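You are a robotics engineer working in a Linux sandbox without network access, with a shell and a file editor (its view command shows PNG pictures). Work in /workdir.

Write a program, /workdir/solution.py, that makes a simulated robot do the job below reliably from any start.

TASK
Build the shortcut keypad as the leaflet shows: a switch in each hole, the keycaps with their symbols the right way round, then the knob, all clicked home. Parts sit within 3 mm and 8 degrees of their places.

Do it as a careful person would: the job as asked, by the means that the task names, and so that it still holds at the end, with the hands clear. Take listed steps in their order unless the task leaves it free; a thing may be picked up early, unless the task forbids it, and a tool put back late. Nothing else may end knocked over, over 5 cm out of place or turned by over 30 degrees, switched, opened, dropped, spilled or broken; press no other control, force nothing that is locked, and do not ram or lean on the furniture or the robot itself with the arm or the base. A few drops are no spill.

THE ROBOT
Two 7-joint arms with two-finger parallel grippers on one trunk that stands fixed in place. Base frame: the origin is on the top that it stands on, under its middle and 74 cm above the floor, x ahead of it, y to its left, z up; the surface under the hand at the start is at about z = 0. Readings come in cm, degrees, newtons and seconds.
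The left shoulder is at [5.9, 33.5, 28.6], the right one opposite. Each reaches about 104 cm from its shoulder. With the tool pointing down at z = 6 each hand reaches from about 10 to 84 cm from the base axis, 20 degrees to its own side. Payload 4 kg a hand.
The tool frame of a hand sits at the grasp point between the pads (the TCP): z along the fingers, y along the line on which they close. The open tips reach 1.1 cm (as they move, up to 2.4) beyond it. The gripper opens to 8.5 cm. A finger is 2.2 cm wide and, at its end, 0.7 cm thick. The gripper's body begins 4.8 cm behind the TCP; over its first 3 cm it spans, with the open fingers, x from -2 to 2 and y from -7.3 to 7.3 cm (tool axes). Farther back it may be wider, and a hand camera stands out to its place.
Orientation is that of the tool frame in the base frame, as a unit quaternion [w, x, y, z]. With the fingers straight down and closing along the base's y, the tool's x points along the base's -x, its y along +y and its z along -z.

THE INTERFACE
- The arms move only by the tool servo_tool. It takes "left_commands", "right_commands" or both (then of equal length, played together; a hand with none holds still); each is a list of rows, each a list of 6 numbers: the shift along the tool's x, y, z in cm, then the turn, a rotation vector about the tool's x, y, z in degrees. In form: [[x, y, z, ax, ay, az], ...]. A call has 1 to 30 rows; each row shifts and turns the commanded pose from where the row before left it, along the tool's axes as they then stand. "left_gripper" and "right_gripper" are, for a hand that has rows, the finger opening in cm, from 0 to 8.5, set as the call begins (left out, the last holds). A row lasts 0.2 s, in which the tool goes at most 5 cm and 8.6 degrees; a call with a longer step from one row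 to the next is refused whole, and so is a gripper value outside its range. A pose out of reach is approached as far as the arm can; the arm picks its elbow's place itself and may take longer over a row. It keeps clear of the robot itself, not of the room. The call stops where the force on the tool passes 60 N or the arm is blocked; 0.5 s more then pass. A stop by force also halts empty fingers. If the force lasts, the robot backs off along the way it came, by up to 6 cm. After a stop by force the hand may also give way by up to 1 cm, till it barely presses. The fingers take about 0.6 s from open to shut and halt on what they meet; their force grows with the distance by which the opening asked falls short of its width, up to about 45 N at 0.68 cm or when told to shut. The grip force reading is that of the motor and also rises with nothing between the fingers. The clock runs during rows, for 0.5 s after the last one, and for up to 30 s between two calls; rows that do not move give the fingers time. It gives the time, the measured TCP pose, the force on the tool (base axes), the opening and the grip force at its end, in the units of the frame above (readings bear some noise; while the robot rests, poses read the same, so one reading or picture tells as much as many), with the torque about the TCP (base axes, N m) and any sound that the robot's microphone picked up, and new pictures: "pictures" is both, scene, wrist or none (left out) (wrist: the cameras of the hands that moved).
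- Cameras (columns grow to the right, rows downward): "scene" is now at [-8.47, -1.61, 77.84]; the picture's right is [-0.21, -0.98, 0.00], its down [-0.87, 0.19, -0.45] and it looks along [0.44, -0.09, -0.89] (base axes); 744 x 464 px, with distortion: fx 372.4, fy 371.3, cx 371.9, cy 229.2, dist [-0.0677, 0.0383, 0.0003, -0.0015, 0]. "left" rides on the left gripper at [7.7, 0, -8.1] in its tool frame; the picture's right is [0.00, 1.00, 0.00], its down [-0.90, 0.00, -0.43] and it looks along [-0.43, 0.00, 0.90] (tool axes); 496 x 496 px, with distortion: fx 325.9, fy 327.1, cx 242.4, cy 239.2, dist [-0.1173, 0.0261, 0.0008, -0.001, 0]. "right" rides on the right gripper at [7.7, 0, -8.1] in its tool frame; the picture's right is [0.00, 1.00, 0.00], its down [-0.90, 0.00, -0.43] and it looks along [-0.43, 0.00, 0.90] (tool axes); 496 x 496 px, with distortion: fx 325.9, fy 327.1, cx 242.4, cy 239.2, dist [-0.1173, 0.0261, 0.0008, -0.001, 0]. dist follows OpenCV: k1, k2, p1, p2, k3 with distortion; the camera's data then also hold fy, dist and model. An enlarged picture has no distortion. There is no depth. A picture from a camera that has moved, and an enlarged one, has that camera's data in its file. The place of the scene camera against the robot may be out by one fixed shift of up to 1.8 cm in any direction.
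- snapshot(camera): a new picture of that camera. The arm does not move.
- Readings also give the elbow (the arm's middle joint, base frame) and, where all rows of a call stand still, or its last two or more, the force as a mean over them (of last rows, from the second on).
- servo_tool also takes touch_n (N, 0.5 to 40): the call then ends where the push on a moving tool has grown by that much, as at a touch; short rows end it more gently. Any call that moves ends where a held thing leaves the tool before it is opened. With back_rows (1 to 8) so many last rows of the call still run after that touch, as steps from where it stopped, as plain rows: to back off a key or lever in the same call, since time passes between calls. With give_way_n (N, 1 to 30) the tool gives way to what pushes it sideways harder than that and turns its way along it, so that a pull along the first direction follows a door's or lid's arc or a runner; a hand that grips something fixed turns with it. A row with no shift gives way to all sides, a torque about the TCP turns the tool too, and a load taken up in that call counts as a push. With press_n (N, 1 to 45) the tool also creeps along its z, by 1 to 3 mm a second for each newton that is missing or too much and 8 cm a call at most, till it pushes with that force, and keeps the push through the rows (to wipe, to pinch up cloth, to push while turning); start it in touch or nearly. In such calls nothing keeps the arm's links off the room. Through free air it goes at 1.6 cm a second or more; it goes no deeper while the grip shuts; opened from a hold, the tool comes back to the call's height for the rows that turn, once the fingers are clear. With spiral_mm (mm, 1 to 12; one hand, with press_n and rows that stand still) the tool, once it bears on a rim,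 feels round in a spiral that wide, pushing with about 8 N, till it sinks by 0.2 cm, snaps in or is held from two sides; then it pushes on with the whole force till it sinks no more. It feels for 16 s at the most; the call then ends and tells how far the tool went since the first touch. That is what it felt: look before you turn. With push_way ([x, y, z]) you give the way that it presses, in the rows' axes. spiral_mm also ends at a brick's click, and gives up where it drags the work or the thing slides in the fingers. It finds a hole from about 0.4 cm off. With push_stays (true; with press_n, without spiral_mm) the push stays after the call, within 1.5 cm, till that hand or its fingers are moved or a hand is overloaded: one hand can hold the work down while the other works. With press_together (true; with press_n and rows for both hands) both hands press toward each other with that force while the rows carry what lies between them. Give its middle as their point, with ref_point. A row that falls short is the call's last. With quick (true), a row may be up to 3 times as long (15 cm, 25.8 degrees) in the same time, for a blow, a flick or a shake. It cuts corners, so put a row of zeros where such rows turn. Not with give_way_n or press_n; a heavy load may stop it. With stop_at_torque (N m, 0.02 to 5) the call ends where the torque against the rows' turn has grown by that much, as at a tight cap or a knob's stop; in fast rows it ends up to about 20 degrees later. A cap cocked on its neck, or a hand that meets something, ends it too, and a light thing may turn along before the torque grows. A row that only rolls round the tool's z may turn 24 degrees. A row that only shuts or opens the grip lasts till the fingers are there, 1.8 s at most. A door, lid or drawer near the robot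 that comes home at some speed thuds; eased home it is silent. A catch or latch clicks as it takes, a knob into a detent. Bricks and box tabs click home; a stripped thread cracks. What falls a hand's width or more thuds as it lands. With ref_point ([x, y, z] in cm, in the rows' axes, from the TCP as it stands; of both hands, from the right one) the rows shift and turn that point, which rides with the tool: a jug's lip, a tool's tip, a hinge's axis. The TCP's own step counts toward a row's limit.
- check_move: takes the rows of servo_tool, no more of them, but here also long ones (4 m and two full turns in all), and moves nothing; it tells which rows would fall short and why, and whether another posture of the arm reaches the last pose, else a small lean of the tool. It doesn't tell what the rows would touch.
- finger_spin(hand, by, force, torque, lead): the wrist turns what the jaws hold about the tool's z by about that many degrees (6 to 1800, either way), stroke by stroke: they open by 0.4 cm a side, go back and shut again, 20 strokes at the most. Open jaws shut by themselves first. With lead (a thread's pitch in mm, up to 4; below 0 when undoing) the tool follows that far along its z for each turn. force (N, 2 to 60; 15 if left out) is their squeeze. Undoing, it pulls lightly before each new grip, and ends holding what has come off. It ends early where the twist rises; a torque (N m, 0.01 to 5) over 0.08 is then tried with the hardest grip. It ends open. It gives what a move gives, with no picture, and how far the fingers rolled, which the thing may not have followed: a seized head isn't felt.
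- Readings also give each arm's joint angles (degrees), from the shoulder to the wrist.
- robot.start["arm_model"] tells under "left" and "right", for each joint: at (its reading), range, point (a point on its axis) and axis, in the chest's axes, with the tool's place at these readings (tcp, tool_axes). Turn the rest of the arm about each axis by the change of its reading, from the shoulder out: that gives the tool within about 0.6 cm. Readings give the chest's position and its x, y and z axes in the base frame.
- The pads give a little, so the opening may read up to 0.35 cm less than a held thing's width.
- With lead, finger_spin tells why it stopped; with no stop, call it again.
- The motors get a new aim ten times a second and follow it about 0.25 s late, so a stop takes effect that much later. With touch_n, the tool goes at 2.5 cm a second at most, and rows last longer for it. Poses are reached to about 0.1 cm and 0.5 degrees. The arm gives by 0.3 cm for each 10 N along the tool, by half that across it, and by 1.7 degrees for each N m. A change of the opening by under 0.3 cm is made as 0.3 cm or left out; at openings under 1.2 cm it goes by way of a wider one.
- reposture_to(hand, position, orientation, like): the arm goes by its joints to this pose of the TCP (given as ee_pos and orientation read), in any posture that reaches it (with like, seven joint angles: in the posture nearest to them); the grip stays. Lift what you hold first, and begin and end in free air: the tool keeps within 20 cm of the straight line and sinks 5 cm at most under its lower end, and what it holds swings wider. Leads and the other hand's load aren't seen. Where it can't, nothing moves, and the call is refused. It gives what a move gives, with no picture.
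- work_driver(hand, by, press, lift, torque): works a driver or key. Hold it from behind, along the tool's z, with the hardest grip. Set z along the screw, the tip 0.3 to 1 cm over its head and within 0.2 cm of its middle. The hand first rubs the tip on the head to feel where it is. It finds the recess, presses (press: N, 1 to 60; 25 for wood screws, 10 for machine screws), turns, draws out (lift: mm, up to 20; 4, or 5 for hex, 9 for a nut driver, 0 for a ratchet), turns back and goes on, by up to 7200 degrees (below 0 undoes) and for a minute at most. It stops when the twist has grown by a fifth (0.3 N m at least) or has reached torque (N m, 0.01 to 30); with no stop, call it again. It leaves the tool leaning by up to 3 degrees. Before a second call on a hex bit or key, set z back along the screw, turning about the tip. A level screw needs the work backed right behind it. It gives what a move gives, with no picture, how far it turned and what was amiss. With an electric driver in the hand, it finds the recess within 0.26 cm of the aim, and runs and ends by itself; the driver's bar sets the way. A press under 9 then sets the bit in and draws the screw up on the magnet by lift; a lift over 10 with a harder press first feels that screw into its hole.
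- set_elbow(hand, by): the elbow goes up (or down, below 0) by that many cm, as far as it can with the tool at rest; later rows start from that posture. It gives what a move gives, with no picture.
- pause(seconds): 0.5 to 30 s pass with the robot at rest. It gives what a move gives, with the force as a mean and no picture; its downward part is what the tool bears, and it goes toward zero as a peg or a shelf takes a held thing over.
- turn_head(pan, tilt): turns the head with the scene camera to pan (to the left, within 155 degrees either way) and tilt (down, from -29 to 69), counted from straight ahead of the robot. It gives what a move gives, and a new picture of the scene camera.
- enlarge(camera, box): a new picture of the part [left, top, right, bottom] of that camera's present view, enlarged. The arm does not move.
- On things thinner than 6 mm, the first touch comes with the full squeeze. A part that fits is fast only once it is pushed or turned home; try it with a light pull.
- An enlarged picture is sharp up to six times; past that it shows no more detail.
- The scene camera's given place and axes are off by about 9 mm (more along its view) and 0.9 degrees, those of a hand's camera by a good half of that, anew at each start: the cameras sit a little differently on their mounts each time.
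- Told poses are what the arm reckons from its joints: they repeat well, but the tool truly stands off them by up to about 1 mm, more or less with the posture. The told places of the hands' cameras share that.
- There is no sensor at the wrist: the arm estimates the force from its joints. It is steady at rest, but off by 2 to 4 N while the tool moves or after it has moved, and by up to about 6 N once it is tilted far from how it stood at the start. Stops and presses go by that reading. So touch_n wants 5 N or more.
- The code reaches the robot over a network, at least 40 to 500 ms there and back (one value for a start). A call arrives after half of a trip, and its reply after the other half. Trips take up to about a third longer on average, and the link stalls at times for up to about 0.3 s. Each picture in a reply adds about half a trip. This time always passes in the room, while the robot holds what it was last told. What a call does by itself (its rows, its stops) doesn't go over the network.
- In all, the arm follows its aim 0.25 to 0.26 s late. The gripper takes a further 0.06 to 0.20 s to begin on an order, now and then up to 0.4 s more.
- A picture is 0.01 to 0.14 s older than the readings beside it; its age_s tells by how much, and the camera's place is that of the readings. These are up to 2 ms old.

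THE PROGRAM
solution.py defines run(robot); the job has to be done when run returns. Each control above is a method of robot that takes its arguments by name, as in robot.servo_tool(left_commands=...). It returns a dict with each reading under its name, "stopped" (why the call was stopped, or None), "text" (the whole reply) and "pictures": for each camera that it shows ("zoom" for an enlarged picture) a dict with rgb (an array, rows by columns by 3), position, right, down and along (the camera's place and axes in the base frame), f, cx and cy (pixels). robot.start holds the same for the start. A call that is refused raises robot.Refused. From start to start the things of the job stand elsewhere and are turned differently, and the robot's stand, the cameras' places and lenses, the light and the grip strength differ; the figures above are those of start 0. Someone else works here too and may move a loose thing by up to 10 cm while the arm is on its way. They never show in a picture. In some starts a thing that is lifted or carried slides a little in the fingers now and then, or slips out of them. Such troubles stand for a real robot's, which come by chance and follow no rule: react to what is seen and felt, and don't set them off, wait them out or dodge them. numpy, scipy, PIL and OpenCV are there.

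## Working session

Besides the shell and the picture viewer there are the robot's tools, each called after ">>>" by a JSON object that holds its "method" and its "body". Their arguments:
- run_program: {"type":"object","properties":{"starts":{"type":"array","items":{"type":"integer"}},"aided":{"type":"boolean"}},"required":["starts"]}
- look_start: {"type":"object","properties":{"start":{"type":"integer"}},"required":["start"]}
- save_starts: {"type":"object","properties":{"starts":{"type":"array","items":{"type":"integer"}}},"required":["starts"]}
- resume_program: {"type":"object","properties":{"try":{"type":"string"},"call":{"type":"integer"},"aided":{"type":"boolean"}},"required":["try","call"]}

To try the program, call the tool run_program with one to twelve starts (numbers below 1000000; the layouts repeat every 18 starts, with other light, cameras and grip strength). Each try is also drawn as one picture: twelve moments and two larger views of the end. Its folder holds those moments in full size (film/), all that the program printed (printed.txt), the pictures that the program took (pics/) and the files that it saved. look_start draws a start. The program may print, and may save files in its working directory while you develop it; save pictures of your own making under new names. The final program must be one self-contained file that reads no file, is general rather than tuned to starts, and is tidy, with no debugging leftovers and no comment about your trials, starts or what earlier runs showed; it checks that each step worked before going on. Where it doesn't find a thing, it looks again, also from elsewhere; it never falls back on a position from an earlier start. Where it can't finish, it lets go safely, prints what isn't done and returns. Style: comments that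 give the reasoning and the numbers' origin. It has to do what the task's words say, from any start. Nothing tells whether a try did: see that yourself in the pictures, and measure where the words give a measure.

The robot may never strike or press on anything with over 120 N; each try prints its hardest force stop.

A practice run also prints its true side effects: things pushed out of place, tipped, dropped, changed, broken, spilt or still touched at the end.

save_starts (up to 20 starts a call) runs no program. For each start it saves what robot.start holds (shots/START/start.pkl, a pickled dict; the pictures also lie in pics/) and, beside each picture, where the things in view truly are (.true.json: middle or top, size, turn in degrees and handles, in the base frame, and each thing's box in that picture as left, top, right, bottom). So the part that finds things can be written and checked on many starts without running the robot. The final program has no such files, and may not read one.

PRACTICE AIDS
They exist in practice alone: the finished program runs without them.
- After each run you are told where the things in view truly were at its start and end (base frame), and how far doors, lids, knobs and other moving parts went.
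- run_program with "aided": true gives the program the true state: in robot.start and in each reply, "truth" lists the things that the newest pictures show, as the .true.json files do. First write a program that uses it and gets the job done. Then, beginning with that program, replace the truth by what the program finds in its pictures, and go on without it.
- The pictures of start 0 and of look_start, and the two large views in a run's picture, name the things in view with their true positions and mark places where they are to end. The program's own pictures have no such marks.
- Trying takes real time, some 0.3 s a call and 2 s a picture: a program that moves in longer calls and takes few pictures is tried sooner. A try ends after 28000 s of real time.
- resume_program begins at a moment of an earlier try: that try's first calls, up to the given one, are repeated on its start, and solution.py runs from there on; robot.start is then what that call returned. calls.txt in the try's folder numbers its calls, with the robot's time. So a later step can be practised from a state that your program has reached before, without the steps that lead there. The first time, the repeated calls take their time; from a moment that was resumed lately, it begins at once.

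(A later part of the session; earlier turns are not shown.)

View /workdir/tmp/m.png

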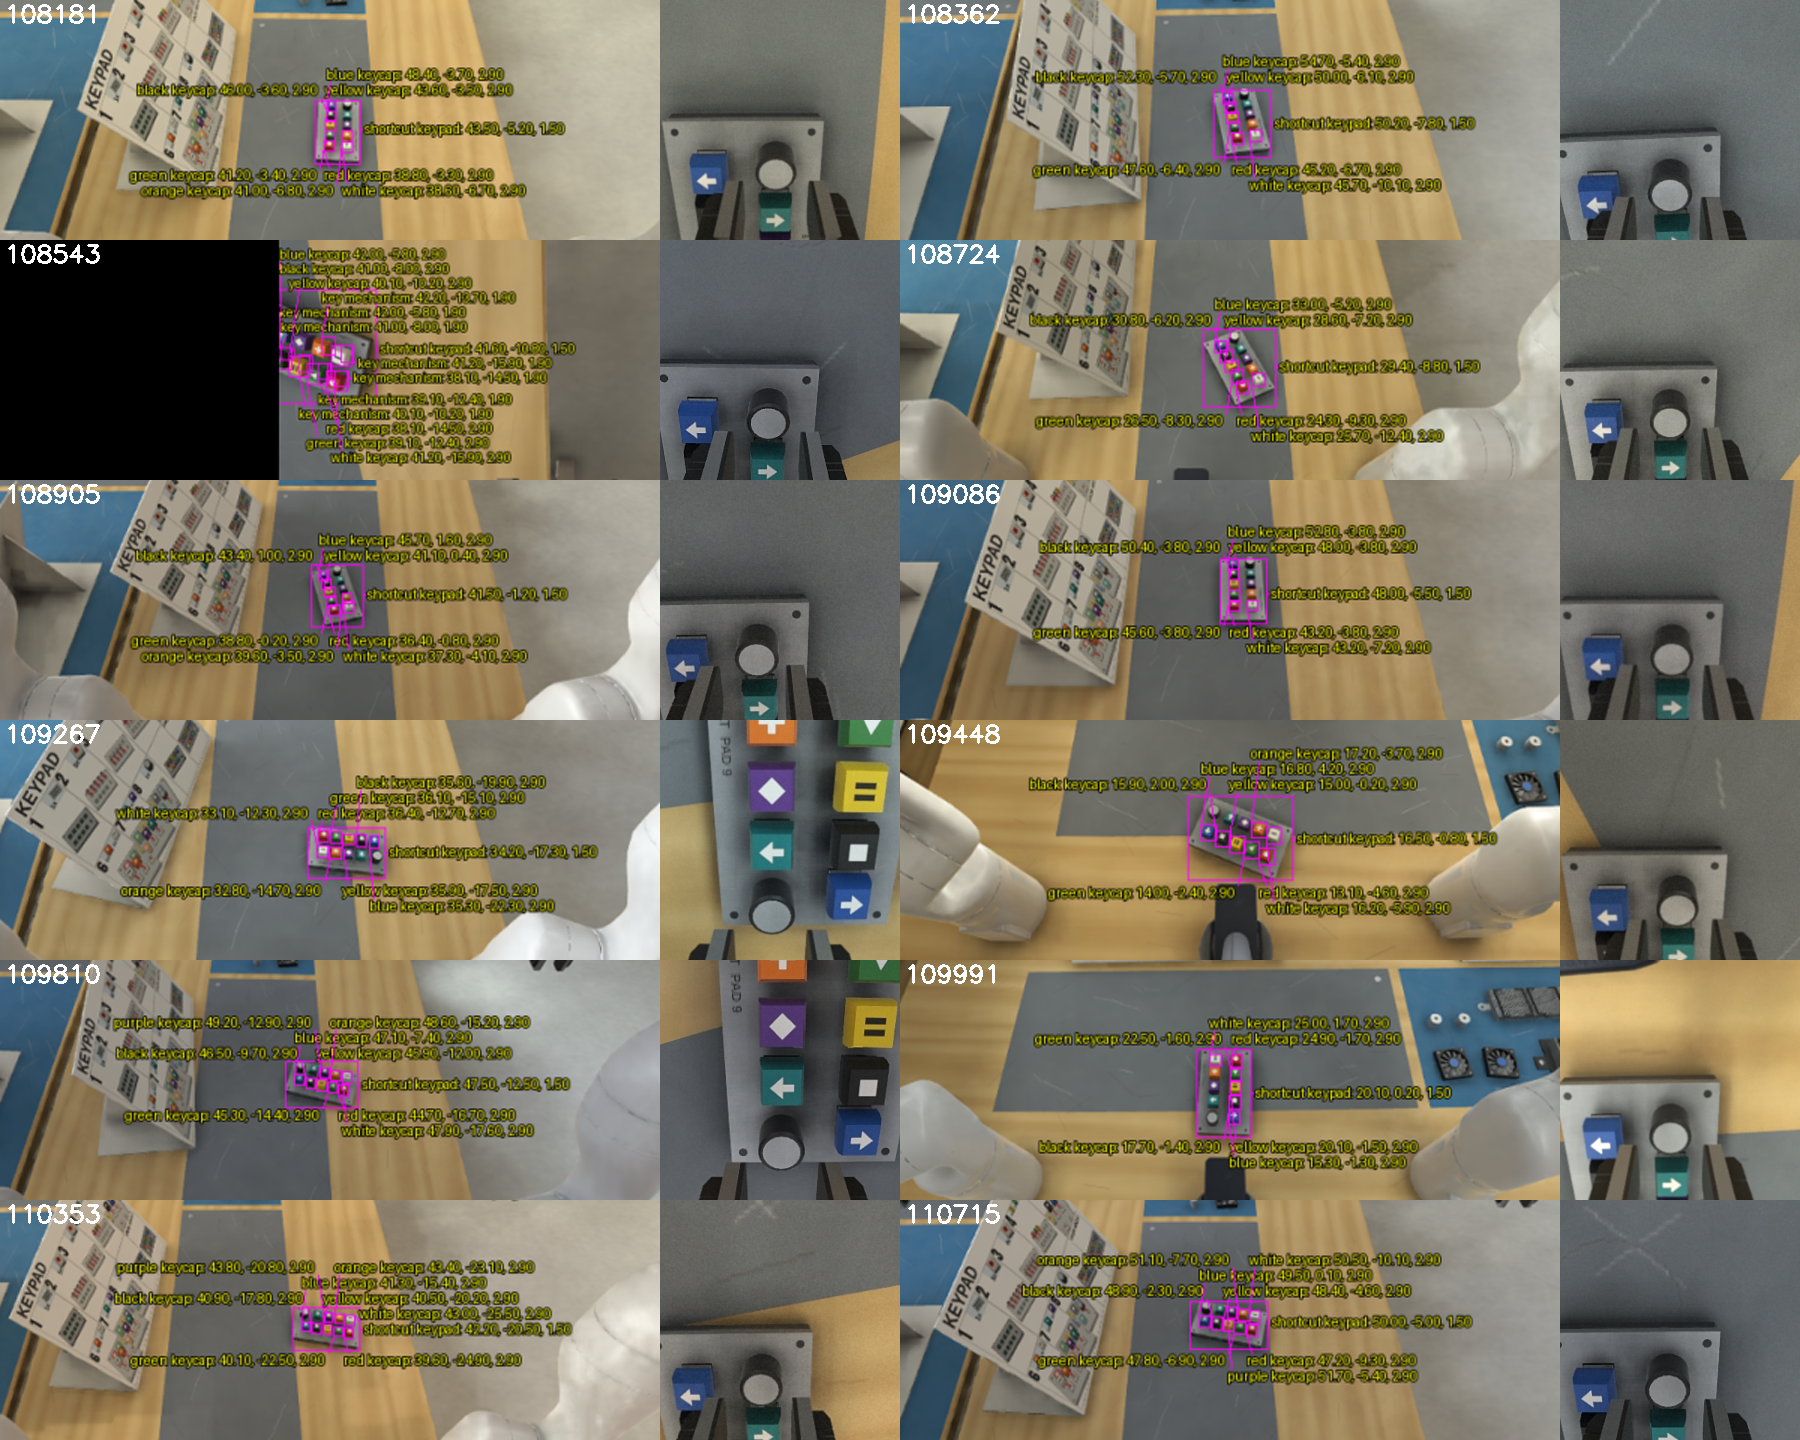

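View /workdir/tmp/m3.png

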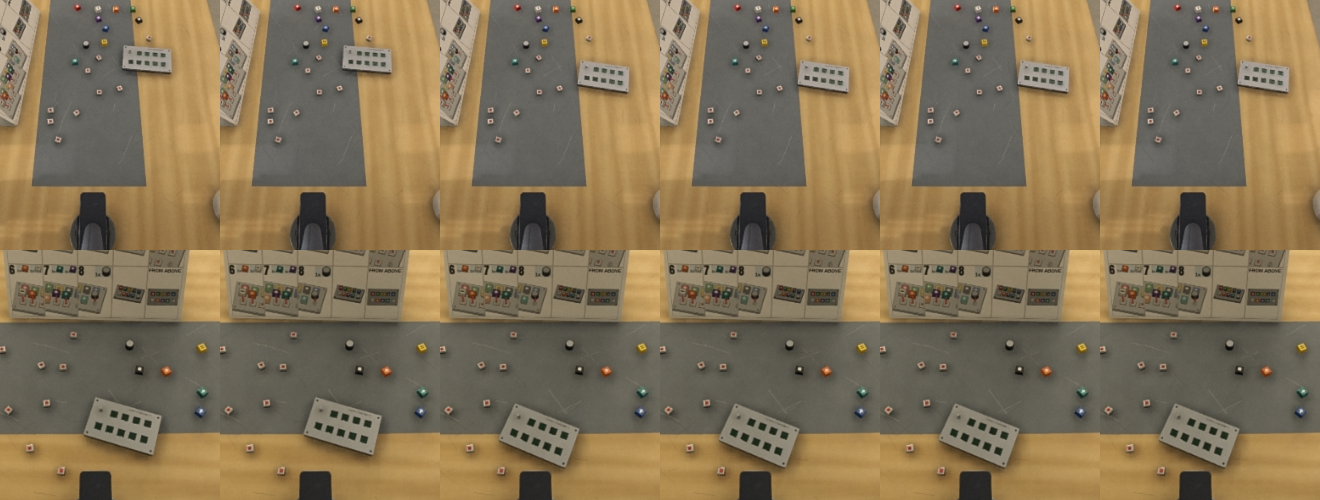

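```bash
cd /workdir && cmp solution.py tmp/final_4.py && echo identical && python -m py_compile solution.py && echo compiles && wc -l solution.py && grep -nE "open\(|pickle|truth|imwrite|np\.load|np\.save|\.save\(" solution.py; sed -n 1,70p solution.py
```

```text
identical
compiles
2112 solution.py
"""Builds the shortcut keypad: nine switches, then nine keycaps, then the knob.

All things are known by their shape, so one small ray caster serves to recognise them, to
fit their edges to a picture and to keep the hands clear of them. The scene camera finds
things roughly; each hand's camera is calibrated on the keypad, and then measures every part
before it is gripped, and the held part and the keypad together before the two are joined.

Lengths are in cm, angles in degrees, forces in N. A pose is a 4 x 4 matrix, in the base frame
unless its name says otherwise.
"""
import contextlib
import copy
import functools
import itertools
from dataclasses import dataclass

import cv2
import numpy as np
from scipy.optimize import least_squares, minimize
from scipy.spatial.transform import Rotation


# ------------------------------------------------------------------------------------ poses

def frame(position=(0, 0, 0), yaw=0.0, pitch=0.0, roll=0.0):
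    """A pose that is turned about z by yaw, then about its own x by roll and y by pitch."""
    cz, cx, cy = np.cos(np.radians([yaw, roll, pitch]))
    sz, sx, sy = np.sin(np.radians([yaw, roll, pitch]))
    pose = np.eye(4)
    pose[:3, :3] = [[cz * cy - sz * sx * sy, -sz * cx, cz * sy + sz * sx * cy],
                    [sz * cy + cz * sx * sy, cz * cx, sz * sy - cz * sx * cy],
                    [-cx * sy, sx, cx * cy]]
    pose[:3, 3] = position
    return pose


def angles_of(pose):
    """The yaw, pitch and roll that frame() takes."""
    return np.degrees([np.arctan2(-pose[0, 1], pose[1, 1]), np.arctan2(-pose[2, 0], pose[2, 2]),
                       np.arcsin(np.clip(pose[2, 1], -1, 1))])


def yaw_of(pose):
    return angles_of(pose)[0]


def nudge(change):
    """The pose for six numbers: x, y, z, yaw, pitch, roll."""
    return frame(change[:3], *change[3:6])


def shifted(pose, shift):
    return frame(shift) @ pose


def raised(pose, by):
    return shifted(pose, (0, 0, by))


def inverse(pose):
    back = np.eye(4)
    back[:3, :3] = pose[:3, :3].T
    back[:3, 3] = -pose[:3, :3].T @ pose[:3, 3]
    return back


def apply(pose, points):
    return np.asarray(points, float) @ pose[:3, :3].T + pose[:3, 3]
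```

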